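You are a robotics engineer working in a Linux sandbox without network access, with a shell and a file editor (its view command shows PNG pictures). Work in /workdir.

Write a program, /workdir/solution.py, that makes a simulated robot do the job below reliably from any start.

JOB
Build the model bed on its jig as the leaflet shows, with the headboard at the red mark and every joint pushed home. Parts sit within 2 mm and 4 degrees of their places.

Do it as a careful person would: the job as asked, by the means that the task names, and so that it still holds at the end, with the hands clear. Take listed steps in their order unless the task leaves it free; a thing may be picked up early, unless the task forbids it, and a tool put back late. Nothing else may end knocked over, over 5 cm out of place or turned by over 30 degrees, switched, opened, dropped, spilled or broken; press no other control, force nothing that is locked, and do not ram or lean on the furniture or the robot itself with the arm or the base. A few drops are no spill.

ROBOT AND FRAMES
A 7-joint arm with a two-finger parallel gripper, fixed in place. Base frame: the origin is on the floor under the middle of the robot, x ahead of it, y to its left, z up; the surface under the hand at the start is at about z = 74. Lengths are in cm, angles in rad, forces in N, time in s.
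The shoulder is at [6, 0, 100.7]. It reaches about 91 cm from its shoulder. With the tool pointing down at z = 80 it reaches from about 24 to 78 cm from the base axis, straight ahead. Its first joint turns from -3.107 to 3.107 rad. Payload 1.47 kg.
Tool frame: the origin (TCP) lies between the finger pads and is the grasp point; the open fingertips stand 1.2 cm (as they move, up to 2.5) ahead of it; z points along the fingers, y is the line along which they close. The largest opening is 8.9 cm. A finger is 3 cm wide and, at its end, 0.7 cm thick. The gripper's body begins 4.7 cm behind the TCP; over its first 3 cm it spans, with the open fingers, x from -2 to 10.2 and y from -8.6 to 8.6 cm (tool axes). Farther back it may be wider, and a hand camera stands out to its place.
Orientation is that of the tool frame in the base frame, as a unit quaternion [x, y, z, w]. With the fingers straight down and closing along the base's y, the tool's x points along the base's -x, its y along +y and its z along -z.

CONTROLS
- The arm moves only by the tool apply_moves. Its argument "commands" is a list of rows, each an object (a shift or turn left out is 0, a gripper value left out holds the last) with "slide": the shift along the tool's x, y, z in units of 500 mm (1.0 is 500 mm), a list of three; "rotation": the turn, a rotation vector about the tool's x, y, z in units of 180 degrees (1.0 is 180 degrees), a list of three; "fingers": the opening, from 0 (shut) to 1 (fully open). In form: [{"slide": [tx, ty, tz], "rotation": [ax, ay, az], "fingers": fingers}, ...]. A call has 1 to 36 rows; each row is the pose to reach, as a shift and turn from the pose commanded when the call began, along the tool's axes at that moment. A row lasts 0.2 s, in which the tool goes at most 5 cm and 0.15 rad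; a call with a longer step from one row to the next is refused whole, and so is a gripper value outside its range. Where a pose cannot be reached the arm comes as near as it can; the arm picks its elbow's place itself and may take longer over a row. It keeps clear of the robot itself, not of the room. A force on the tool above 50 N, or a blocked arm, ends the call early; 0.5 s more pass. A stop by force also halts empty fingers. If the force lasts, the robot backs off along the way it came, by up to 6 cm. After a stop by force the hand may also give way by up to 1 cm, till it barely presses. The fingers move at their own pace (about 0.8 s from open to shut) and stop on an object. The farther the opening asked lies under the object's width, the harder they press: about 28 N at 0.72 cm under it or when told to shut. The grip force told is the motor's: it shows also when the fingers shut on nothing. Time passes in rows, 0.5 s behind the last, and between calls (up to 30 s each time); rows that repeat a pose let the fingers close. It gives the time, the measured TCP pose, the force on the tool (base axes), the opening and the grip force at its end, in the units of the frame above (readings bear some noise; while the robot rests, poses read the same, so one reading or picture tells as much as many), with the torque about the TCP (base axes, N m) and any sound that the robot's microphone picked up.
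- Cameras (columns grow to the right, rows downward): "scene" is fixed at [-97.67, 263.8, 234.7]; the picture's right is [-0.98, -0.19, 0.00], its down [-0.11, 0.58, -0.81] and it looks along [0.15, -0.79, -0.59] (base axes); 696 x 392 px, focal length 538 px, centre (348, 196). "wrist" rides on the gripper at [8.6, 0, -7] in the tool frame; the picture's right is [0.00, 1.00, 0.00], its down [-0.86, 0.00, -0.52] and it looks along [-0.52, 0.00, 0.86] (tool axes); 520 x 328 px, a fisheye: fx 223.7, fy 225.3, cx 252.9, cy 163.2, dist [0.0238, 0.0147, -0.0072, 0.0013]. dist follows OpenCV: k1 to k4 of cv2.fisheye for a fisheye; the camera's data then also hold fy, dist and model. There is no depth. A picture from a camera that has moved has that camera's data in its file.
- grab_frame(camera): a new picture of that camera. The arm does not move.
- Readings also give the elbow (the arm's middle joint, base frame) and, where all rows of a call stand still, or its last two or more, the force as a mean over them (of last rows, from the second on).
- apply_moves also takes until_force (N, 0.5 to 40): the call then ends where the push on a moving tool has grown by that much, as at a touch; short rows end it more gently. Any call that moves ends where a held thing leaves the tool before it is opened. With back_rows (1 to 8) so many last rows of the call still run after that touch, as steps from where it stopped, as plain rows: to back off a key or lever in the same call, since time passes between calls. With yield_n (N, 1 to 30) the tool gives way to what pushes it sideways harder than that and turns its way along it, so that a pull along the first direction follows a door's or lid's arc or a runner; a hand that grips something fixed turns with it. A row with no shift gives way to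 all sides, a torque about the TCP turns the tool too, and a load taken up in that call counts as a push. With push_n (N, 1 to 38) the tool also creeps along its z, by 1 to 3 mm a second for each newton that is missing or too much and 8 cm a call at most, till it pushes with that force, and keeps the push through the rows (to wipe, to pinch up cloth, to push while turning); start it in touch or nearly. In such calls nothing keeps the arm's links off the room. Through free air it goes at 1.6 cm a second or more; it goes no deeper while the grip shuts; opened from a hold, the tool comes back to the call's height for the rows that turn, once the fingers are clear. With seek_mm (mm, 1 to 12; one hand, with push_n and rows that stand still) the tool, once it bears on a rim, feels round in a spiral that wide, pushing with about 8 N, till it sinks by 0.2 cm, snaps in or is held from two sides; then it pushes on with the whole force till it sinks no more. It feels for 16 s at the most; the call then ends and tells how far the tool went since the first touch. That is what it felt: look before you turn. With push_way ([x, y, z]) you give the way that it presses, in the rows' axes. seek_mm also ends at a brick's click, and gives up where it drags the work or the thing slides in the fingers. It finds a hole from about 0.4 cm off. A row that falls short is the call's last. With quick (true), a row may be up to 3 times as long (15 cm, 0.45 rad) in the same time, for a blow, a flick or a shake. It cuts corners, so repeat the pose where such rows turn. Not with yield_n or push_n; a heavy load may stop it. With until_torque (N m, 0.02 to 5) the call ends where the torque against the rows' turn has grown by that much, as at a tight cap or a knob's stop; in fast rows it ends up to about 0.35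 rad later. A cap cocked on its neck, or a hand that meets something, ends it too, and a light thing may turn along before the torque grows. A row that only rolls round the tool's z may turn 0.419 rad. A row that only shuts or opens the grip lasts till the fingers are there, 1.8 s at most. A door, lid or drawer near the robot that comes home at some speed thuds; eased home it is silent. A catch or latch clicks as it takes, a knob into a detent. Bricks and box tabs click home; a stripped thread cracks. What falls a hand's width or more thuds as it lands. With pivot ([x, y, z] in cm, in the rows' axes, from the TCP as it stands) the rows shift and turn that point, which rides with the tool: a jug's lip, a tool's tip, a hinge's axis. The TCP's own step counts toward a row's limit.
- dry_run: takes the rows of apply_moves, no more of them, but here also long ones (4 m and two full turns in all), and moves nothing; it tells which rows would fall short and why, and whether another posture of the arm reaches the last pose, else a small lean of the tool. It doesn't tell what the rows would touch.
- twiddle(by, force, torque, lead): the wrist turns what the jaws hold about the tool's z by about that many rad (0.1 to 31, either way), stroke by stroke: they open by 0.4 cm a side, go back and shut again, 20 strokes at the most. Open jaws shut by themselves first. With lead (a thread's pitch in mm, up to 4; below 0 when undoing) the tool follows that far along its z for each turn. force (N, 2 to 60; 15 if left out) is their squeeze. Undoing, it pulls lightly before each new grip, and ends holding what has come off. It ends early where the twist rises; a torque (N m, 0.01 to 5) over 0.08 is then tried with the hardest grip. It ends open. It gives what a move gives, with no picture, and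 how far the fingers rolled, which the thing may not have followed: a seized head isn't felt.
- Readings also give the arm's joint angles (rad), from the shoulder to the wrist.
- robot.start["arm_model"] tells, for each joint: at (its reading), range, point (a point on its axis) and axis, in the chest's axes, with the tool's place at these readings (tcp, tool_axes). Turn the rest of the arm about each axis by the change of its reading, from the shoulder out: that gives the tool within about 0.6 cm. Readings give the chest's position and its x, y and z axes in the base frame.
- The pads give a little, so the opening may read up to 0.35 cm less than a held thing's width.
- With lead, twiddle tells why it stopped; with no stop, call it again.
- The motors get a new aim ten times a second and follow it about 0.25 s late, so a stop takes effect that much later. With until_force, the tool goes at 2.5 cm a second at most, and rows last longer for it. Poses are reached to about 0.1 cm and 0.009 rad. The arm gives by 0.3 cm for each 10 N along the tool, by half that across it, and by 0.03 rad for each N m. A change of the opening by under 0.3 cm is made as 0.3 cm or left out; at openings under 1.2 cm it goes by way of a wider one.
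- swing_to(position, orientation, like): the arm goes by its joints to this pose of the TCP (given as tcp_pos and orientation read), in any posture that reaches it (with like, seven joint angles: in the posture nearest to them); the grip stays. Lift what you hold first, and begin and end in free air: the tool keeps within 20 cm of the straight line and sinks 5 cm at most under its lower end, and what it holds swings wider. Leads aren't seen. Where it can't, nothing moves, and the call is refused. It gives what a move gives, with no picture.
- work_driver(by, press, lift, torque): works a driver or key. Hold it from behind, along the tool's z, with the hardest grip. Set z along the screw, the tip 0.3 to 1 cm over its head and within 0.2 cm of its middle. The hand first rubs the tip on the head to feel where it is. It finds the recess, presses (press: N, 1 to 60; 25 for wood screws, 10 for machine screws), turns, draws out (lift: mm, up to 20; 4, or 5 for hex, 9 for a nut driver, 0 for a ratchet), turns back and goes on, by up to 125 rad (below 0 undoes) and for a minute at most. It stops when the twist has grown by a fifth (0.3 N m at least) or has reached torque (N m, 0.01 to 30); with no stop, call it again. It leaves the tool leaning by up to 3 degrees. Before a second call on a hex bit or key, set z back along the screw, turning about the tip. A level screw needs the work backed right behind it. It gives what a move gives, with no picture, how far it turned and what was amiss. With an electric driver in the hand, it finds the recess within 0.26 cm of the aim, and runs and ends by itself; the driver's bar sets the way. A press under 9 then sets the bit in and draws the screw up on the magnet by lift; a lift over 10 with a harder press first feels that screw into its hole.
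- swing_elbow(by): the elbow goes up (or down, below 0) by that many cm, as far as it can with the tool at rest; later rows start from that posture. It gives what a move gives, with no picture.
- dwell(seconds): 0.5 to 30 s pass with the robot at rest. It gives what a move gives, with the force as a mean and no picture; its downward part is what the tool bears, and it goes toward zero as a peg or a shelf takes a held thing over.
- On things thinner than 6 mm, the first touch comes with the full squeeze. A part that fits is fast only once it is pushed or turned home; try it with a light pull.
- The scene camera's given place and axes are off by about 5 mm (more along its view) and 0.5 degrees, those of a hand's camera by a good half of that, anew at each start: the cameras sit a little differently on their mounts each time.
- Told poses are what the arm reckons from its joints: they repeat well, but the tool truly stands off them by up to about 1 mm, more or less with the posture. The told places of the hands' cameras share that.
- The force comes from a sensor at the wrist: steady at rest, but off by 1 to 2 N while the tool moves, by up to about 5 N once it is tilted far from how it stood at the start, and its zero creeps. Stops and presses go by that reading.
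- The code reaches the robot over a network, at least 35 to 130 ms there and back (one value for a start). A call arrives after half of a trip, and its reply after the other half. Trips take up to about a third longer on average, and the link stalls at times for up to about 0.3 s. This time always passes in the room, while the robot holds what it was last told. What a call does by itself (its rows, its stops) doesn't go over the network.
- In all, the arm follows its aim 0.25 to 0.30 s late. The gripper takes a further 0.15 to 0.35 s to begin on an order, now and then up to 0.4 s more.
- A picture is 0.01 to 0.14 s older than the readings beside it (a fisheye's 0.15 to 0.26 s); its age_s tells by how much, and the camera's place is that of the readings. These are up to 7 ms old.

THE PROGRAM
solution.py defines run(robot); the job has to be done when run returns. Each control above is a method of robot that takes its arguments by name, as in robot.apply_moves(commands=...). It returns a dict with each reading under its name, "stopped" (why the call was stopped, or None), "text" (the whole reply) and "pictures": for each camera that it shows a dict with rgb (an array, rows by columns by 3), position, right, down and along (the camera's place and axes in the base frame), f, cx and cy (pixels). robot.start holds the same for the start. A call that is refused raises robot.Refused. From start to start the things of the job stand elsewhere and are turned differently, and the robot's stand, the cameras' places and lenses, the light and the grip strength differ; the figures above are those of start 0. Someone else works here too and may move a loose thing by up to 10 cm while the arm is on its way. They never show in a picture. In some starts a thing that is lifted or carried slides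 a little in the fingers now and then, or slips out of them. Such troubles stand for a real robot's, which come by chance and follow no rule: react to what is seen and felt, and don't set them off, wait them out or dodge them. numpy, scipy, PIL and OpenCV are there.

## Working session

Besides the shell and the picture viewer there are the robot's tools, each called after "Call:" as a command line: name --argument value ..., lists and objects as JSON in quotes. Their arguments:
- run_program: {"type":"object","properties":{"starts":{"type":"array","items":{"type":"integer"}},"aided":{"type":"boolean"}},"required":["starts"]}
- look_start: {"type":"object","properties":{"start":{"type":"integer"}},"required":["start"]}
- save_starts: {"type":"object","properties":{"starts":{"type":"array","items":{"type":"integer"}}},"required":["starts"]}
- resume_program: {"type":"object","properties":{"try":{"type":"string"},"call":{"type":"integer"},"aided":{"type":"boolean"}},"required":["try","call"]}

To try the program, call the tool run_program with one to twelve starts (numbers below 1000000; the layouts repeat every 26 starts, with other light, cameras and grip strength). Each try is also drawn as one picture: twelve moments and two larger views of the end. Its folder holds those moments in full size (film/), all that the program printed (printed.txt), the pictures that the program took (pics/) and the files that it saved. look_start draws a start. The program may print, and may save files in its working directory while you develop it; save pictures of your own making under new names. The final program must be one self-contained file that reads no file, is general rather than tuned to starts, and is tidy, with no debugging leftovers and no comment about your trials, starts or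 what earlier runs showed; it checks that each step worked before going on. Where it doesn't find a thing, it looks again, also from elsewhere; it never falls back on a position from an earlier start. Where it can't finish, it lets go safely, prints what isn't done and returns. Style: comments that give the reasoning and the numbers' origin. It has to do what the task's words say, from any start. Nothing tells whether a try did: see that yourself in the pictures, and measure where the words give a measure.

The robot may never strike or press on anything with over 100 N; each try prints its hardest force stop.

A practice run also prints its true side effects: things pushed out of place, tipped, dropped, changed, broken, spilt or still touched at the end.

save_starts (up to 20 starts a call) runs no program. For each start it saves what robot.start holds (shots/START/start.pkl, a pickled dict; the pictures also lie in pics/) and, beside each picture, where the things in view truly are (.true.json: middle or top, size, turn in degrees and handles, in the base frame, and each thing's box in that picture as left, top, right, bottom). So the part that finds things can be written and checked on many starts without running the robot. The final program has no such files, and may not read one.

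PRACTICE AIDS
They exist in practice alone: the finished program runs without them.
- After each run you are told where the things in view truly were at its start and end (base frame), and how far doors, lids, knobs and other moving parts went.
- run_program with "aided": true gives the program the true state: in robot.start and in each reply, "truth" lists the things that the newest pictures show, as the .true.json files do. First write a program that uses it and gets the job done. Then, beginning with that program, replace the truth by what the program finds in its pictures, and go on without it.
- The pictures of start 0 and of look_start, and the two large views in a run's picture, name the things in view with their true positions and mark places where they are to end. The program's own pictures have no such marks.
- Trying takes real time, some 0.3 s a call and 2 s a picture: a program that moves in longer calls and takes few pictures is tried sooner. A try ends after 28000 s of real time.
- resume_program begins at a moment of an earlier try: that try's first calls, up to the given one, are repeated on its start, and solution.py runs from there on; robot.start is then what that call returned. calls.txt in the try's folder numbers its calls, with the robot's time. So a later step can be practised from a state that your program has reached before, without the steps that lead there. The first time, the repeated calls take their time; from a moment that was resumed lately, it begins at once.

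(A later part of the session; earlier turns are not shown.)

Call:
run_program --starts '[1,4,5,8,10,11]'

```text
start 1: the program ran to its end; ended at 343 s after 216 calls; force stops 0; side effects: none; picture: runs/012_start1/film.png
truly, at the start (base frame, cm): model leg middle [40.3, 42.3, 76.8], turned 160.0 degrees; model leg middle [36.4, 56.6, 76.8], turned -178.0 degrees; model leg middle [37.5, -3.2, 76.8], turned 68.0 degrees; model leg middle [36.3, -15.1, 76.8], turned 165.0 degrees; long side rail middle [38.5, 17.5, 75.3], turned 92.0 degrees; long side rail middle [43.8, 19.6, 75.3], turned -86.0 degrees; foot rail middle [56.1, -0.8, 75.3], turned -6.0 degrees; notched head rail middle [70.1, 36.6, 75.3], turned -4.0 degrees; centre beam middle [57.5, -5.2, 74.7], turned -1.0 degrees; model slat middle [62.8, -10.0, 74.5], turned 3.0 degrees; model slat middle [59.3, -15.1, 74.5], turned -4.0 degrees; model slat middle [56.4, -22.6, 74.5], turned -1.0 degrees; model slat middle [57.9, -27.6, 74.5], turned -180.0 degrees; model slat middle [66.0, 60.5, 74.5], turned 4.0 degrees; forked post middle [42.8, 52.6, 75.0], turned -8.0 degrees; forked post middle [44.0, -17.2, 75.0], turned -10.0 degrees
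truly, at the end (base frame, cm): model leg middle [50.3, 6.0, 77.8], turned 180.0 degrees; model leg middle [50.3, 29.1, 77.8], turned 180.0 degrees; model leg middle [67.2, 29.1, 77.8], turned -180.0 degrees; model leg middle [67.3, 6.1, 77.8], turned -90.0 degrees; long side rail middle [67.2, 17.5, 79.3], turned 90.0 degrees; long side rail middle [50.3, 17.6, 79.3], turned -90.0 degrees; foot rail middle [56.1, -0.8, 75.3], turned -6.0 degrees; notched head rail middle [70.1, 36.6, 75.3], turned -4.0 degrees; centre beam middle [57.5, -5.2, 74.7], turned -1.0 degrees; model slat middle [62.8, -10.0, 74.5], turned 3.0 degrees; model slat middle [59.3, -15.1, 74.5], turned -4.0 degrees; model slat middle [56.4, -22.6, 74.5], turned -1.0 degrees; model slat middle [57.9, -27.6, 74.5], turned -180.0 degrees; model slat middle [66.0, 60.5, 74.5], turned 4.0 degrees; forked post middle [42.8, 52.6, 75.0], turned -8.0 degrees; forked post middle [44.0, -17.2, 75.0], turned -10.0 degrees
foot rail: a part is not where it was
foot rail: a part is not where it was
foot rail: a part is not where it was
foot rail: a part is not where it was
foot rail: a part is not where it was
foot rail: a part is not where it was
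foot rail: a part is not where it was
foot rail: a part is not where it was
GAVE UP the foot rail could not be fitted

start 4: the program ran to its end; ended at 535 s after 329 calls; force stops 0; side effects: none; picture: runs/012_start4/film.png
truly, at the start (base frame, cm): model leg middle [37.3, 47.9, 76.8], turned 174.0 degrees; model leg middle [37.3, 41.9, 76.8], turned 162.0 degrees; model leg middle [32.6, 0.5, 76.8], turned -154.0 degrees; model leg middle [46.7, -14.5, 76.8], turned -161.0 degrees; long side rail middle [35.6, 22.4, 75.3], turned 83.0 degrees; long side rail middle [41.2, 23.5, 75.3], turned 87.0 degrees; foot rail middle [52.1, 2.9, 75.3], turned 0.0 degrees; notched head rail middle [55.8, 41.0, 75.3], turned 171.0 degrees; centre beam middle [51.0, -0.6, 74.7], turned 2.0 degrees; model slat middle [52.7, -5.5, 74.5], turned -2.0 degrees; model slat middle [63.6, -13.8, 74.5], turned -13.0 degrees; model slat middle [57.9, -22.4, 74.5], turned -1.0 degrees; model slat middle [54.6, -19.1, 74.5], turned 0.0 degrees; model slat middle [57.4, 66.5, 74.5], turned -6.0 degrees; forked post middle [37.8, 60.8, 75.0], turned -6.0 degrees; forked post middle [34.9, -11.5, 75.0], turned 7.0 degrees
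truly, at the end (base frame, cm): model leg middle [45.3, 11.0, 77.8], turned -180.0 degrees; model leg middle [62.3, 11.0, 77.8], turned -180.0 degrees; model leg middle [62.3, 34.0, 77.8], turned -90.0 degrees; model leg middle [45.3, 34.0, 77.8], turned -90.0 degrees; long side rail middle [62.3, 22.6, 79.3], turned 90.0 degrees; long side rail middle [45.3, 22.6, 79.3], turned -90.0 degrees; foot rail middle [53.8, 11.1, 79.3], turned 0.0 degrees; notched head rail middle [53.8, 34.1, 79.3], turned -180.0 degrees; centre beam middle [53.8, 22.5, 79.3], turned 90.0 degrees; model slat middle [53.8, 18.8, 80.5], turned 0.0 degrees; model slat middle [53.8, 15.0, 80.5], turned 0.0 degrees; model slat middle [53.8, 22.6, 80.5], turned 0.0 degrees; model slat middle [53.8, 26.4, 80.5], turned 0.0 degrees; model slat middle [57.5, 67.3, 74.5], turned -10.0 degrees; forked post middle [37.8, 60.8, 75.0], turned -6.0 degrees; forked post middle [34.9, -11.5, 75.0], turned 7.0 degrees
foot leg, right: the grip missed
slat 3: a part is not where it was
slat 3: a part is not where it was
slat 3: a part is not where it was
slat 3: a part is not where it was
slat 5: the grip missed
slat 5: the slat cannot be gripped
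slat 5: the slat cannot be gripped
slat 5: the slat cannot be gripped
slat 5: the slat cannot be gripped
slat 5: the slat cannot be gripped
slat 5: the slat cannot be gripped
slat 5: the slat cannot be gripped
GAVE UP the slat 5 could not be fitted

start 5: the program ran to its end; ended at 298 s after 173 calls; force stops 0; side effects: none; picture: runs/012_start5/film.png
truly, at the start (base frame, cm): model leg middle [52.3, 29.1, 76.8], turned -99.0 degrees; model leg middle [46.3, 36.9, 76.8], turned 98.0 degrees; model leg middle [52.6, -16.1, 76.8], turned -115.0 degrees; model leg middle [46.1, -10.0, 76.8], turned 45.0 degrees; long side rail middle [46.5, 10.2, 75.3], turned -90.0 degrees; long side rail middle [53.6, 5.8, 75.3], turned -92.0 degrees; foot rail middle [70.1, -9.9, 75.3], turned 2.0 degrees; notched head rail middle [68.0, 26.2, 75.3], turned -179.0 degrees; centre beam middle [68.6, -14.7, 74.7], turned 4.0 degrees; model slat middle [75.9, -20.0, 74.5], turned 5.0 degrees; model slat middle [67.9, -24.2, 74.5], turned 2.0 degrees; model slat middle [79.3, -32.6, 74.5], turned -90.0 degrees; model slat middle [64.1, -35.0, 74.5], turned 2.0 degrees; model slat middle [71.8, 51.1, 74.5], turned 9.0 degrees; forked post middle [50.0, 47.0, 75.0], turned -3.0 degrees; forked post middle [52.3, -25.3, 75.0], turned 34.0 degrees
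truly, at the end (base frame, cm): model leg middle [85.5, 3.4, 75.6], turned 73.0 degrees; model leg middle [60.3, -3.9, 77.8], turned 0.0 degrees; model leg middle [77.3, 19.0, 77.8], turned 0.0 degrees; model leg middle [77.3, -4.0, 77.8], turned -90.0 degrees; long side rail middle [46.5, 10.2, 75.3], turned -90.0 degrees; long side rail middle [53.6, 5.8, 75.3], turned -92.0 degrees; foot rail middle [70.1, -9.9, 75.3], turned 2.0 degrees; notched head rail middle [68.0, 26.2, 75.3], turned -179.0 degrees; centre beam middle [68.6, -14.7, 74.7], turned 4.0 degrees; model slat middle [75.9, -20.0, 74.5], turned 5.0 degrees; model slat middle [67.9, -24.2, 74.5], turned 2.0 degrees; model slat middle [79.3, -32.6, 74.5], turned -90.0 degrees; model slat middle [64.1, -35.0, 74.5], turned 2.0 degrees; model slat middle [71.8, 51.1, 74.5], turned 9.0 degrees; forked post middle [50.0, 47.0, 75.0], turned -3.0 degrees; forked post middle [52.3, -25.3, 75.0], turned 34.0 degrees
foot leg, right: a part is not where it was
foot leg, right: a part is not where it was
foot leg, right: a part slipped out of the fingers
foot leg, right: a part is not where it was
head leg, right: a part is not where it was
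head leg, right: a part is not where it was
head leg, right: a part is not where it was
head leg, left: the leg cannot be gripped
head leg, left: the leg cannot be gripped
head leg, left: the leg cannot be gripped
head leg, left: the leg cannot be gripped
head leg, left: the leg cannot be gripped
head leg, left: the leg cannot be gripped
head leg, left: the leg cannot be gripped
head leg, left: the leg cannot be gripped
GAVE UP the head leg, left could not be fitted

start 8: the program crashed; ended at 587 s after 332 calls; force stops 0; side effects: none; picture: runs/012_start8/film.png
truly, at the start (base frame, cm): model leg middle [42.2, 45.9, 76.8], turned 141.0 degrees; model leg middle [43.2, 28.3, 76.8], turned 20.0 degrees; model leg middle [55.3, -38.0, 76.8], turned 151.0 degrees; model leg middle [54.8, -30.7, 76.8], turned -154.0 degrees; long side rail middle [41.2, -0.1, 75.3], turned 87.0 degrees; long side rail middle [49.2, 9.7, 75.3], turned -92.0 degrees; foot rail middle [66.9, -14.5, 75.3], turned 9.0 degrees; notched head rail middle [65.0, 20.5, 75.3], turned 178.0 degrees; centre beam middle [52.2, -21.0, 74.7], turned -2.0 degrees; model slat middle [61.6, -25.1, 74.5], turned -2.0 degrees; model slat middle [74.6, -30.6, 74.5], turned 180.0 degrees; model slat middle [69.3, -38.2, 74.5], turned -150.0 degrees; model slat middle [50.4, -43.8, 74.5], turned -6.0 degrees; model slat middle [69.8, 46.6, 74.5], turned 3.0 degrees; forked post middle [48.7, 39.5, 75.0], turned -2.0 degrees; forked post middle [45.6, -33.1, 75.0], turned 22.0 degrees
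truly, at the end (base frame, cm): model leg middle [72.3, -9.0, 77.8], turned 0.0 degrees; model leg middle [55.3, -9.0, 77.8], turned -90.0 degrees; model leg middle [72.3, 14.0, 77.8], turned -90.0 degrees; model leg middle [55.3, 14.0, 77.8], turned 0.0 degrees; long side rail middle [55.3, 2.5, 79.3], turned -90.0 degrees; long side rail middle [72.4, 2.5, 79.3], turned 90.0 degrees; foot rail middle [63.8, -9.0, 79.3], turned 0.0 degrees; notched head rail middle [63.9, 14.0, 79.3], turned 180.0 degrees; centre beam middle [63.9, 2.4, 79.3], turned 90.0 degrees; model slat middle [63.8, -5.1, 80.5], turned 0.0 degrees; model slat middle [63.9, 2.5, 80.5], turned -180.0 degrees; model slat middle [63.8, 6.3, 80.5], turned 180.0 degrees; model slat middle [63.8, -1.3, 80.5], turned 0.0 degrees; model slat middle [63.8, 10.1, 80.5], turned 0.0 degrees; forked post middle [69.4, 14.0, 83.8], turned -90.0 degrees; forked post middle [55.8, -24.8, 79.6], turned 90.0 degrees
foot rail: the grip missed
slat 5: the grip missed
left post: the part in the fingers cannot be made out
left post: the part in the fingers cannot be made out
left post: the part in the fingers cannot be made out
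left post: the part in the fingers cannot be made out
left post: the part in the fingers cannot be made out
left post: the part in the fingers cannot be made out
left post: the part in the fingers cannot be made out
left post: the part in the fingers cannot be made out
GAVE UP the left post could not be fitted
Traceback (most recent call last):
  File "solution.py", line 1374, in run
    for v in b.look_round(b.jig.centre): pass
             ~~~~~~~~~~~~^^^^^^^^^^^^^^
  File "solution.py", line 1088, in look_round
    self.travel(self.planner.vantage(tool, self.scene), FULL_OPENING)
    ~~~~~~~~~~~^^^^^^^^^^^^^^^^^^^^^^^^^^^^^^^^^^^^^^^^^^^^^^^^^^^^^^
  File "solution.py", line 1169, in travel
    why = self.move(*self.planner.path(goal, self.scene, body, least), step=4.8, rest=1, opening=opening)
  File "solution.py", line 1159, in move
    raise Trouble("a part slipped out of the fingers")
<run_path>.Trouble: a part slipped out of the fingers

start 10: the program ran to its end; ended at 437 s after 257 calls; force stops 1, the hardest at 50 N; side effects: none; picture: runs/012_start10/film.png
truly, at the start (base frame, cm): model leg middle [36.7, 44.6, 76.8], turned 121.0 degrees; model leg middle [32.9, 60.0, 76.8], turned -117.0 degrees; model leg middle [30.6, -6.1, 76.8], turned 98.0 degrees; model leg middle [30.5, -11.3, 76.8], turned -99.0 degrees; long side rail middle [33.1, 17.1, 75.3], turned 93.0 degrees; long side rail middle [40.0, 11.8, 75.3], turned -90.0 degrees; foot rail middle [61.2, -1.9, 75.3], turned -3.0 degrees; notched head rail middle [48.2, 36.0, 75.3], turned 179.0 degrees; centre beam middle [46.2, -6.2, 74.7], turned 0.0 degrees; model slat middle [57.4, -10.8, 74.5], turned -5.0 degrees; model slat middle [56.6, -15.5, 74.5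], turned -2.0 degrees; model slat middle [55.4, -19.4, 74.5], turned 0.0 degrees; model slat middle [50.4, -27.7, 74.5], turned 42.0 degrees; model slat middle [54.8, 60.0, 74.5], turned 0.0 degrees; forked post middle [41.0, 56.4, 75.0], turned 3.0 degrees; forked post middle [37.5, -14.6, 75.0], turned 4.0 degrees
truly, at the end (base frame, cm): model leg middle [62.3, 29.1, 77.8], turned -180.0 degrees; model leg middle [62.3, 6.0, 77.8], turned -90.0 degrees; model leg middle [45.3, 6.0, 77.8], turned -90.0 degrees; model leg middle [45.3, 29.0, 77.8], turned 0.0 degrees; long side rail middle [62.3, 17.6, 79.3], turned 90.0 degrees; long side rail middle [40.0, 11.8, 75.3], turned -90.0 degrees; foot rail middle [61.2, -1.9, 75.3], turned -3.0 degrees; notched head rail middle [48.2, 36.0, 75.3], turned 179.0 degrees; centre beam middle [46.2, -6.2, 74.7], turned 0.0 degrees; model slat middle [57.4, -10.8, 74.5], turned -5.0 degrees; model slat middle [56.6, -15.5, 74.5], turned -2.0 degrees; model slat middle [55.4, -19.4, 74.5], turned 0.0 degrees; model slat middle [50.4, -27.7, 74.5], turned 42.0 degrees; model slat middle [54.8, 60.0, 74.5], turned 0.0 degrees; forked post middle [41.0, 56.4, 75.0], turned 3.0 degrees; forked post middle [37.5, -14.6, 75.0], turned 4.0 degrees
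left side rail: the grip missed
left side rail: the grip missed
left side rail: the grip missed
left side rail: the grip missed
left side rail: the grip missed
left side rail: the grip missed
left side rail: the grip missed
left side rail: the grip missed
GAVE UP the left side rail could not be fitted

start 11: the program ran to its end; ended at 630 s after 357 calls; force stops 0; side effects: none; picture: runs/012_start11/film.png
truly, at the start (base frame, cm): model leg middle [38.8, 30.8, 76.8], turned -164.0 degrees; model leg middle [35.6, 37.0, 76.8], turned 64.0 degrees; model leg middle [36.9, -11.3, 76.8], turned 27.0 degrees; model leg middle [44.5, -14.8, 76.8], turned 11.0 degrees; long side rail middle [32.3, 13.1, 75.3], turned 96.0 degrees; long side rail middle [36.7, 12.3, 75.3], turned -90.0 degrees; foot rail middle [56.5, -7.1, 75.3], turned 1.0 degrees; notched head rail middle [55.4, 32.3, 75.3], turned 178.0 degrees; centre beam middle [54.2, -10.4, 74.7], turned 0.0 degrees; model slat middle [30.6, -13.8, 74.5], turned -89.0 degrees; model slat middle [58.6, -16.3, 74.5], turned 9.0 degrees; model slat middle [52.2, -23.6, 74.5], turned 8.0 degrees; model slat middle [57.8, -36.9, 74.5], turned 21.0 degrees; model slat middle [52.9, 56.5, 74.5], turned 2.0 degrees; forked post middle [34.5, 47.1, 75.0], turned 6.0 degrees; forked post middle [38.3, -24.6, 75.0], turned 10.0 degrees
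truly, at the end (base frame, cm): model leg middle [62.3, 24.0, 77.8], turned -90.0 degrees; model leg middle [62.3, 1.0, 77.8], turned 90.0 degrees; model leg middle [45.3, 24.0, 77.8], turned -180.0 degrees; model leg middle [45.3, 1.0, 77.8], turned 90.0 degrees; long side rail middle [62.4, 12.5, 79.3], turned 90.0 degrees; long side rail middle [45.4, 12.5, 79.3], turned -90.0 degrees; foot rail middle [53.9, 1.0, 79.3], turned 0.0 degrees; notched head rail middle [53.9, 24.0, 79.3], turned -180.0 degrees; centre beam middle [53.9, 12.5, 79.3], turned 90.0 degrees; model slat middle [53.8, 16.3, 80.5], turned 0.0 degrees; model slat middle [53.9, 4.9, 80.5], turned 0.0 degrees; model slat middle [53.9, 8.7, 80.5], turned 0.0 degrees; model slat middle [53.8, 12.5, 80.5], turned 0.0 degrees; model slat middle [53.9, 20.1, 80.5], turned 0.0 degrees; forked post middle [48.4, 24.0, 83.8], turned -90.0 degrees; forked post middle [59.4, 24.0, 83.8], turned -90.0 degrees
```

```bash
cd /workdir
for s in 1 4 5 8 10 11; do echo "== $s"; grep -E '^[a-z].* [0-9:]{8}$' runs/012_start$s/log.txt | sed -n '1p;$p'; done
for s in 1 4 5; do echo "== $s"; grep -B3 -E 'TROUBLE' runs/012_start$s/log.txt | grep -E 'see|TROUB|DROP|pick|\[v' | cut -c1-150 | uniq | head -${N:-24}; done
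```

```text
== 1
foot leg, right 45.0 13:40:07
foot rail 206.8 13:43:40
== 4
foot leg, right 48.6 13:39:53
slat 5 490.9 13:48:47
== 5
foot leg, right 46.0 13:39:49
head leg, left 274.1 13:44:00
== 8
foot leg, right 44.2 13:40:06
left post 530.6 13:50:34
== 10
foot leg, right 46.4 13:39:49
left side rail 225.1 13:43:40
== 11
foot leg, right 46.7 13:39:55
cap 592.4 13:52:18
== 1
  see foot rail True ev 122/150 17/22
  see beam False ev 160/168 0/0
   [v20 call 122]
 TROUBLE a part is not where it was
  see foot rail True ev 124/148 17/22
  see beam False ev 157/164 0/0
   [v26 call 134]
 TROUBLE a part is not where it was
  see foot rail True ev 139/150 17/22
  see beam False ev 156/168 0/0
   [v32 call 146]
 TROUBLE a part is not where it was
  see foot rail True ev 141/150 17/22
  see beam False ev 158/168 0/0
   [v38 call 158]
 TROUBLE a part is not where it was
  see foot rail True ev 140/150 18/22
  see beam False ev 154/164 0/0
   [v44 call 170]
 TROUBLE a part is not where it was
  see foot rail True ev 137/148 17/22
  see beam False ev 154/170 0/0
   [v50 call 182]
 TROUBLE a part is not where it was
== 4
  see leg True ev 102/126 57/79
   [v1 call 39]
 pick leg cost 0.1 moved [0.168 0.095 0.001] None w 0.0 16.7
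 TROUBLE the grip missed
  see slat True ev 111/114 15/21
  see slat False ev 98/148 0/0
   [v44 call 228]
 TROUBLE a part is not where it was
  see slat True ev 110/114 15/21
  see slat False ev 100/149 0/0
   [v50 call 240]
 TROUBLE a part is not where it was
  see slat True ev 111/114 14/21
  see slat False ev 98/148 0/0
   [v56 call 252]
 TROUBLE a part is not where it was
  see slat True ev 110/114 14/21
  see slat False ev 97/146 0/0
   [v62 call 264]
 TROUBLE a part is not where it was
  see slat True ev 149/163 14/16
   [v74 call 304]
 pick slat cost 7.8 moved [-0.022 -0.076 -0.001] None w 0.0 18.3
 TROUBLE the grip missed
== 5
  see leg True ev 97/126 63/78
  see side rail False ev 65/135 18/37
   [v1 call 39]
 TROUBLE a part is not where it was
  see leg True ev 102/126 56/78
  see side rail False ev 67/137 23/38
   [v7 call 51]
 TROUBLE a part is not where it was
   [v13 call 63]
 pick leg cost 0.8 moved [ 0.096  0.15  -0.009] None w 3.18 27.5
  DROP stopped in row 23: the held thing left the tool; the commanded pose is now the measured one 0.0 [74.2  -0.41 87.8 ]
 TROUBLE a part slipped out of the fingers
  see leg True ev 92/126 58/78
  see leg False ev 6/102 67/82
   [v19 call 79]
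 TROUBLE a part is not where it was
  see leg True ev 14/128 30/88
   [v28 call 103]
 TROUBLE a part is not where it was
  see leg True ev 46/128 59/88
   [v34 call 115]
 TROUBLE a part is not where it was
  see leg True ev 43/128 63/88
   [v40 call 127]
```

```bash
cd /workdir && ls dev dev/src runs && wc -l dev/src/*.py
```

```text
dev:
a.png
b.png
cam.py
common.py
dbg.py
dims.pkl
dims.py
fit0.py
found0.pkl
found1.pkl
found2.pkl
found3.pkl
found4.pkl
found5.pkl
found6.pkl
found7.pkl
found8.pkl
found9.pkl
kin.py
lay.png
layouts.py
lib0.py
mk.sh
sn.py
src
sv.py
t.py
t2.py
t3.py
t4.py
t5.py
t6.py
vw.py
x_run.py
x_survey.py

dev/src:
10_geom.py
20_parts.py
30_vision.py
35_find.py
40_arm.py
45_room.py
50_plan.py
60_build.py

runs:
002_start1
003_start0
004_start0
005_start0
006_start0
007_start0
008_start0
009_start0
009_start1
009_start2
009_start3
009_start4
009_start5
009_start6
009_start7
009_start8
009_start9
010_start0
011_start0
012_start1
012_start10
012_start11
012_start4
012_start5
012_start8
   62 dev/src/10_geom.py
  156 dev/src/20_parts.py
  194 dev/src/30_vision.py
  206 dev/src/35_find.py
  143 dev/src/40_arm.py
   81 dev/src/45_room.py
  144 dev/src/50_plan.py
  355 dev/src/60_build.py
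 1341 total
```

```bash
cd /workdir && cat dev/src/10_geom.py dev/src/20_parts.py dev/src/30_vision.py
```

```text
import collections
import functools
import itertools

import cv2
import numpy as np
from scipy.spatial.transform import Rotation


# ----------------------------------------------------------------------------------------------
# Rigid transforms: 4 x 4 matrices, lengths in cm, angles in rad
# ----------------------------------------------------------------------------------------------

def frame(axes=np.eye(3), origin=(0, 0, 0)):
    pose = np.eye(4)
    pose[:3, :3], pose[:3, 3] = axes, origin
    return pose


def shift(x=0.0, y=0.0, z=0.0):
    return frame(origin=(x, y, z))


def turn(x=0.0, y=0.0, z=0.0):
    return frame(Rotation.from_rotvec((x, y, z)).as_matrix())


def inverse(pose):
    return frame(pose[:3, :3].T, -pose[:3, :3].T @ pose[:3, 3])


def carry(pose, points):
    return np.asarray(points, float) @ pose[:3, :3].T + pose[:3, 3]


def twist(pose):
    """Shift and rotation vector of a transform, as six numbers."""
    return np.r_[pose[:3, 3], Rotation.from_matrix(pose[:3, :3]).as_rotvec()]


def untwist(six):
    return shift(*six[:3]) @ turn(*six[3:])


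def unit(vectors):
    vectors = np.asarray(vectors, float)
    return vectors / (np.linalg.norm(vectors, axis=-1, keepdims=True) + 1e-12)


def wrap(angle):
    return (angle + np.pi) % (2 * np.pi) - np.pi


def corners(low, high):
    return np.array(list(itertools.product(*zip(low, high))), float)


def tool_pose(position, yaw, lean=0.0):
    """The tool with its camera side towards yaw; lean swings the fingertips that way too."""
    return shift(*position) @ turn(z=yaw) @ turn(y=-lean) @ turn(x=np.pi)


# ----------------------------------------------------------------------------------------------
# The kit. Sizes are measured on the parts. A part's frame has its origin in the middle of its
# underside as it sits in the bed, x along it and z up; one-sided pockets open towards +y.
# ----------------------------------------------------------------------------------------------

class Shape:
    """A block with rectangular cuts: its solid cells, and points along its edges."""

    SPACING = 0.3

    def __init__(self, wood, size, cuts=(), symmetry=1):
        self.wood, self.size, self.symmetry = wood, np.array(size, float), symmetry
        self.low, self.high = self.size * (-0.5, -0.5, 0), self.size * (0.5, 0.5, 1)
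        self.centre = (self.low + self.high) / 2
        cuts = [np.clip(np.array(cut, float).T, self.low, self.high) for cut in cuts]
        planes = [np.unique(np.round([self.low[a], self.high[a], *(v for c in cuts for v in c[:, a])], 4))
                  for a in range(3)]
        middles = np.stack(np.meshgrid(*[(p[1:] + p[:-1]) / 2 for p in planes], indexing="ij"), -1)
        solid = np.ones(middles.shape[:3], bool)
        for low, high in cuts:
            solid &= ~((middles > low) & (middles < high)).all(-1)
        self.cells = self._cells(planes, solid)
        self.points, self.tangents = self._edges(planes, solid)

    @staticmethod
    def _cells(planes, solid):
        """The solid as few boxes, each grown along x, y and z in turn."""
        left, cells = solid.copy(), []
        while left.any():
            low = np.argwhere(left)[0]
            high = low + 1
            for axis in range(3):
                while high[axis] < solid.shape[axis]:
                    wider = high + np.eye(3, dtype=int)[axis]
                    if not solid[tuple(map(slice, low, wider))].all():
                        break
                    high = wider
            left[tuple(map(slice, low, high))] = False
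            cells.append([[planes[a][index[a]] for a in range(3)] for index in (low, high)])
        return np.array(cells)

    def _edges(self, planes, solid):
        """A grid line is an edge where one or three of the four cells round it are solid."""
        points, tangents = [], []
        for a in range(3):
            b, c = (a + 1) % 3, (a + 2) % 3
            grid = np.pad(solid, 1).transpose(a, b, c).astype(int)
            around = grid[:, :-1, :-1] + grid[:, 1:, :-1] + grid[:, :-1, 1:] + grid[:, 1:, 1:]
            for i, j, k in np.argwhere(around % 2):
                start, end = planes[a][i - 1], planes[a][i]
                count = max(1, round((end - start) / self.SPACING))
                for share in (np.arange(count) + 0.5) / count:
                    points.append(np.roll([start + share * (end - start), planes[b][j], planes[c][k]], a))
                    tangents.append(np.eye(3)[a])
        return np.array(points), np.array(tangents)


def about(middle, width):
    return middle - width / 2, middle + width / 2


THROUGH = (-99, 99)
SLOT = 1.29                 # every slot for a 1.2 cm rail: under half a millimetre of play a side
LEG_X, LEG_Y = 11.5, 8.5    # the legs, from the middle of the jig; x points to the red mark
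MARK_X = 13.7
POST_Y = 5.5
SLAT_PITCH = 3.8
POCKET_FLOOR = 1.0          # above the bench

LAPS = [(about(x, SLOT), THROUGH, (-1, 1.3)) for x in (-LEG_Y, LEG_Y)]
BEAM_POCKET = [(about(0, SLOT), (-0.11, 1), (0.6, 9))]
WAISTS = [(about(x, 2.1), y, THROUGH) for x in (-POST_Y, POST_Y) for y in ((-1, -0.4), (0.4, 1))]
SHAPES = {
    "jig": Shape("pale", (29.6, 22.6, 1.8),
                 [(about(x, 3.3), about(y, 3.3), (POCKET_FLOOR, 9))
                  for x in (-LEG_X, LEG_X) for y in (-LEG_Y, LEG_Y)]),
    "leg": Shape("cherry", (3.2, 3.2, 5.6),
                 [(about(0, SLOT), THROUGH, (3, 9)), (THROUGH, about(0, SLOT), (3, 9))], symmetry=4),
    "side rail": Shape("cherry", (28.2, 1.2, 2.6),
                       [(about(x, SLOT), THROUGH, (1.3, 9)) for x in (-LEG_X, LEG_X)]
                       + [(about(k * SLAT_PITCH, 1.7), (-0.11, 1), (2, 9)) for k in range(-2, 3)]),
    "foot rail": Shape("cherry", (22.2, 1.2, 2.6), LAPS + BEAM_POCKET),
    "head rail": Shape("cherry", (22.2, 1.2, 2.6), LAPS + BEAM_POCKET
                       + [(about(x, 2.1), THROUGH, (2, 9)) for x in (-POST_Y, POST_Y)]),
    "beam": Shape("pale", (23.1, 1.2, 1.4), symmetry=2),
    "slat": Shape("pale", (17.1, 1.6, 1.0), symmetry=2),
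    "post": Shape("cherry", (2.0, 2.4, 11.2),
                  [(THROUGH, about(0, SLOT), (-1, 1.8)), (THROUGH, about(0, 0.88), (3.4, 99))], symmetry=2),
    "cherry plank": Shape("cherry", (20.6, 1.2, 2.4), WAISTS, symmetry=2),
    "dark plank": Shape("dark", (20.6, 1.2, 2.4), WAISTS, symmetry=2),
    "cap": Shape("cherry", (21.6, 3.4, 1.4), symmetry=2),
}


Step = collections.namedtuple("Step", "name kind seat entry")
RAIL_Z = POCKET_FLOOR + 3.0
ACROSS = turn(z=np.pi / 2)

# The leaflet's steps in their order: the part, its seat on the jig, and how far it slides in.
STEPS = (
    [Step(f"{end} leg, {side}", "leg", shift(x, y, POCKET_FLOOR), 1.8 - POCKET_FLOOR)
     for side, y in (("right", -LEG_Y), ("left", LEG_Y)) for end, x in (("foot", -LEG_X), ("head", LEG_X))]
    + [Step("right side rail", "side rail", shift(0, -LEG_Y, RAIL_Z), 2.6),
       Step("left side rail", "side rail", shift(0, LEG_Y, RAIL_Z) @ turn(z=np.pi), 2.6),
       Step("foot rail", "foot rail", shift(-LEG_X, 0, RAIL_Z) @ inverse(ACROSS), 2.6),
       Step("head rail", "head rail", shift(LEG_X, 0, RAIL_Z) @ ACROSS, 2.6),
       Step("centre beam", "beam", shift(0, 0, RAIL_Z + 0.6), 2.0)]
    + [Step(f"slat {k + 3}", "slat", shift(k * SLAT_PITCH, 0, RAIL_Z + 2.0) @ ACROSS, 0.6) for k in range(-2, 3)]
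    + [Step(f"{side} post", "post", shift(LEG_X, y, RAIL_Z + 0.2) @ ACROSS, 2.4)
       for side, y in (("right", -POST_Y), ("left", POST_Y))]
    + [Step(f"plank {k + 1}", f"{wood} plank", shift(LEG_X, 0, RAIL_Z + 3.6 + 2.4 * k) @ ACROSS, 7.8 - 2.4 * k)
       for k, wood in enumerate(("cherry", "dark", "cherry"))]
    + [Step("cap", "cap", shift(LEG_X, 0, RAIL_Z + 10.8) @ ACROSS, 0.6)])


class Thing:
    """One piece of the kit and where it is believed to be."""

    def __init__(self, kind, pose):
        self.kind, self.shape, self.pose = kind, SHAPES[kind], pose

    @property
    def centre(self):
        return carry(self.pose, self.shape.centre)

    @property
    def lengthwise(self):
        return self.pose[:3, self.shape.size.argmax()]

    def corners(self):
        return carry(self.pose, corners(self.shape.low, self.shape.high))

    def distance(self, points):
        """From the points to the thing's outer block."""
        local = carry(inverse(self.pose), points)
        return np.linalg.norm(local - np.clip(local, self.shape.low, self.shape.high), axis=-1)

    def hides(self, points, eye):
        """Which of the points it hides from the eye."""
        back = inverse(self.pose)
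        start = carry(back, points)
        rate = 1 / (carry(back, eye) - start + 1e-9)

        def inside(low, high, start, rate):
            one, two = (low - start) * rate, (high - start) * rate
            return np.maximum(one, two).min(-1).clip(max=1) - np.minimum(one, two).max(-1).clip(min=0)

        # A sight line has to run through wood for a little way: a point on an edge only grazes it.
        hidden = inside(self.shape.low, self.shape.high, start, rate) > 2e-3
        cells = self.shape.cells
        if len(cells) > 1 and hidden.any():
            depth = inside(cells[:, 0], cells[:, 1], start[hidden, None], rate[hidden, None])
            hidden[hidden] = (depth > 2e-3).any(1)
        return hidden


# ----------------------------------------------------------------------------------------------
# Seeing: the wrist camera, and fitting the parts' edges to its pictures
# ----------------------------------------------------------------------------------------------

FULL_OPENING = 8.88


def tip_reach(opening):
    """How far the fingertips stand ahead of the TCP: they swing on 5.5 cm links, from the given
    1.2 cm when open to the given 2.5 cm when nearly shut."""
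    return np.sqrt(5.5 ** 2 - (3.55 - (FULL_OPENING - opening) / 2) ** 2) - 3.0


def finger_boxes(opening):
    """Pad, rib, knuckle and links of both fingers, as (low, high) in the tool frame."""
    tip, inner = tip_reach(opening), opening / 2
    boxes = []
    for half_width, thick, first, last in ((1.5, 0.7, 0, 4), (0.7, 1.2, 1.8, 4), (1.9, 2.2, 4, 7)):
        for side in (-1, 1):
            near, far = sorted((side * inner, side * (inner + thick)))
            boxes.append(((-half_width, near, tip - last), (half_width, far, tip - first)))
    return boxes


class Camera:
    """The fisheye and its place on the tool."""

    def __init__(self, picture, tool):
        self.focal = np.array([picture["f"], picture["fy"]])
        self.middle = np.array([picture["cx"], picture["cy"]])
        self.bend = np.r_[np.array(picture["dist"])[::-1], 1]
        axes = np.array([picture["right"], picture["down"], picture["along"]]).T
        self.told = inverse(tool) @ frame(Rotation.from_matrix(axes).as_matrix(), picture["position"])
        self.mount = self.told.copy()

    def project(self, local):
        radius = np.hypot(local[..., 0], local[..., 1]) + 1e-9
        angle = np.minimum(np.arctan2(radius, local[..., 2]), 1.6)
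        scale = angle * np.polyval(self.bend, angle ** 2) / radius
        return local[..., :2] * scale[..., None] * self.focal + self.middle

    def rays(self, pixels):
        flat = (pixels - self.middle) / self.focal
        angle = radius = np.linalg.norm(flat, axis=-1, keepdims=True) + 1e-9
        for _ in range(8):
            angle = radius / np.polyval(self.bend, angle ** 2)
        return np.concatenate([flat / radius * np.sin(angle), np.cos(angle)], -1)


class View:
    """A picture, the tool's pose when it was taken, and which pixels show the room."""

    def __init__(self, camera, rgb, tool, opening):
        self.camera, self.tool, self.opening = camera, tool.copy(), opening
        self.image = rgb.astype(np.float32)
        self.slack = np.zeros(6)    # fitted error of the tool's reading, in the camera's axes
        blocked = np.zeros(rgb.shape[:2], np.uint8)
        for low, high in finger_boxes(opening):
            outline = camera.project(carry(inverse(camera.mount), corners(low, high)))
            cv2.fillConvexPoly(blocked, cv2.convexHull(np.round(outline).astype(np.int32)), 1)
        rows, columns = np.indices(blocked.shape)
        # The image circle ends 1.13 focal lengths out; links and housing fill the lowest rows.
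        across, down = (columns - camera.middle[0]) / camera.focal[0], (rows - camera.middle[1]) / camera.focal[1]
        blocked[(np.hypot(across, down) > 1.12) | (down > 0.58)] = 1
        blocked[(down > 0.4) & (np.abs(across) > opening / 22) & (np.abs(across) < 0.8)] = 1
        blocked[[0, -1]] = blocked[:, [0, -1]] = 1
        self.free = cv2.dilate(blocked, np.ones((7, 7), np.uint8)) == 0

    @property
    def pose(self):
        return self.tool @ self.camera.mount @ untwist(self.slack)

    def pixels(self, points):
        return self.camera.project(carry(inverse(self.pose), points))

    def shows(self, pixels):
        index = np.clip(np.round(pixels).astype(int), 0, np.array(self.free.shape[::-1]) - 1)
        return self.free[index[..., 1], index[..., 0]]

    def colours(self, pixels, how=cv2.INTER_LINEAR):
        """The picture at a two-dimensional array of pixels."""
        return cv2.remap(self.image, pixels.astype(np.float32), None, how, borderMode=cv2.BORDER_REPLICATE)

    def visible(self, points, scene):
        seen = self.shows(self.pixels(points))
        eye = self.pose[:3, 3]
        for thing in scene:
            if seen.any():
                seen[seen] = ~thing.hides(points[seen], eye)
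        return seen

    def edges(self, points, tangents, reach):
        """Look across each edge point, up to reach pixels to both sides, for the colour step that
        is most likely it. Gives the pixels found, their distances and how clear the steps are."""
        pixels = self.pixels(points)
        along = self.pixels(points + 0.01 * tangents) - pixels
        end_on = np.linalg.norm(along, axis=1) < 0.025
        along = unit(along)
        across = along[:, ::-1] * (-1, 1)
        offsets = np.arange(-reach - 1, reach + 1.01, 0.5)
        line = pixels[:, None] + offsets[:, None] * across[:, None]
        profile = sum(self.colours(line + k * along[:, None], cv2.INTER_CUBIC) for k in (-1.2, 0, 1.2)) / 3
        # Steps count against the local brightness, so that shadow and exposure do not matter.
        steps = np.linalg.norm(profile[:, 2:] - profile[:, :-2], axis=2)
        steps /= np.linalg.norm(profile.mean(1), axis=1, keepdims=True) + 20
        before, peak, after, offsets = steps[:, :-2], steps[:, 1:-1], steps[:, 2:], offsets[2:-2]
        score = np.where((peak >= before) & (peak > after), peak * np.exp(-0.5 * (offsets / reach) ** 2), 0)
        best = np.arange(len(points)), score.argmax(1)
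        bulge = np.minimum(before[best] - 2 * peak[best] + after[best], -1e-9)
        offset = offsets[best[1]] + np.clip(0.25 * (before[best] - after[best]) / bulge, -0.5, 0.5)
        # Wood grain makes steps of about 0.02 per pixel, a good edge 0.1 or more.
        clarity = np.where((score[best] > 0.02) & ~end_on, np.minimum(peak[best] / 0.1, 1), 0)
        return pixels + offset[:, None] * across, offset, clarity


class Body:
    """Things that a fit moves as one. The give is how far they may be off (one standard deviation
    for each of three shifts and three turns) about the anchor, along the anchor's axes."""

    def __init__(self, things, give, anchor=None):
        self.things, self.give = things, np.array(give, float)
        self.anchor = shift(*things[0].centre) if anchor is None else anchor
        self.moved = np.zeros(6)
        self.origins = [thing.pose for thing in things]

    def nudge(self, step):
        self.moved += step
        motion = self.anchor @ untwist(self.moved) @ inverse(self.anchor)
        for thing, origin in zip(self.things, self.origins):
            thing.pose = motion @ origin


def sightings(view, thing, scene):
    """The thing's edge points that the view should show, and their directions."""
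    points = carry(thing.pose, thing.shape.points)
    seen = view.visible(points, scene)
    return points[seen], thing.shape.tangents[seen] @ thing.pose[:3, :3].T


def fit(views, bodies, scene, reaches, calibrate=False):
    """Move the bodies till their edges lie on those in the views: one robust Gauss-Newton step
    for each search reach (pixels). With calibrate, the camera's mount and the errors of the
    tool's readings are fitted too. Returns each body's remaining standard deviations."""
    camera = views[0].camera
    give = [body.give for body in bodies]
    if calibrate:
        # The mount is told to about 3 mm and 0.3 degrees; readings differ by some 0.3 mm.
        give += [(0.4,) * 3 + (0.006,) * 3] + [(0.03,) * 3 + (0.001,) * 3] * len(views)
    stiffness = 1 / np.concatenate(give) ** 2
    mount_index = 6 * len(bodies)
    sighted = {}
    for round_, reach in enumerate(reaches):
        normal, slope = np.diag(stiffness), np.zeros(len(stiffness))
        for v, view in enumerate(views):
            eye = view.pose
            for b, body in enumerate(bodies):
                for thing in body.things:
                    if round_ % 3 == 0:
                        sighted[v, thing] = view.visible(carry(thing.pose, thing.shape.points), scene)
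                    seen = sighted[v, thing]
                    if not seen.any():
                        continue
                    points = carry(thing.pose, thing.shape.points[seen])
                    tangents = thing.shape.tangents[seen] @ thing.pose[:3, :3].T
                    found, _, clarity = view.edges(points, tangents, reach)
                    # The miss, in pixels, of each point from the plane through the found edge.
                    sight = points - eye[:3, 3]
                    plane = unit(np.cross(camera.rays(found) @ eye[:3, :3].T, tangents))
                    plane *= camera.focal[0] / np.linalg.norm(sight, axis=1, keepdims=True)
                    miss = (plane * sight).sum(1)
                    weight = clarity / (1 + (miss / (reach / 4)) ** 2) ** 2
                    axes = body.anchor[:3, :3]
                    rates = [plane @ axes, np.cross(points - body.anchor[:3, 3], plane) @ axes]
                    index = list(range(6 * b, 6 * b + 6))
                    if calibrate:
                        rates += [-plane @ eye[:3, :3], np.cross(plane, sight) @ eye[:3, :3]] * 2
                        index += [*range(mount_index, mount_index + 6),
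                                  *range(mount_index + 6 * v + 6, mount_index + 6 * v + 12)]
                    rates = np.hstack(rates)
                    normal[np.ix_(index, index)] += rates.T @ (rates * weight[:, None])
                    slope[index] += rates.T @ (weight * miss)
        state = [body.moved for body in bodies]
        if calibrate:
            state += [twist(inverse(camera.told) @ camera.mount)] + [view.slack for view in views]
        step = -np.linalg.solve(normal, slope + stiffness * np.concatenate(state)).reshape(-1, 6)
        for body, part in zip(bodies, step):
            body.nudge(part)
        if calibrate:
            camera.mount = camera.mount @ untwist(step[len(bodies)])
            for view, part in zip(views, step[len(bodies) + 1:]):
                view.slack = view.slack + part
    return np.sqrt(np.diag(np.linalg.inv(normal)))[:mount_index].reshape(-1, 6)
```

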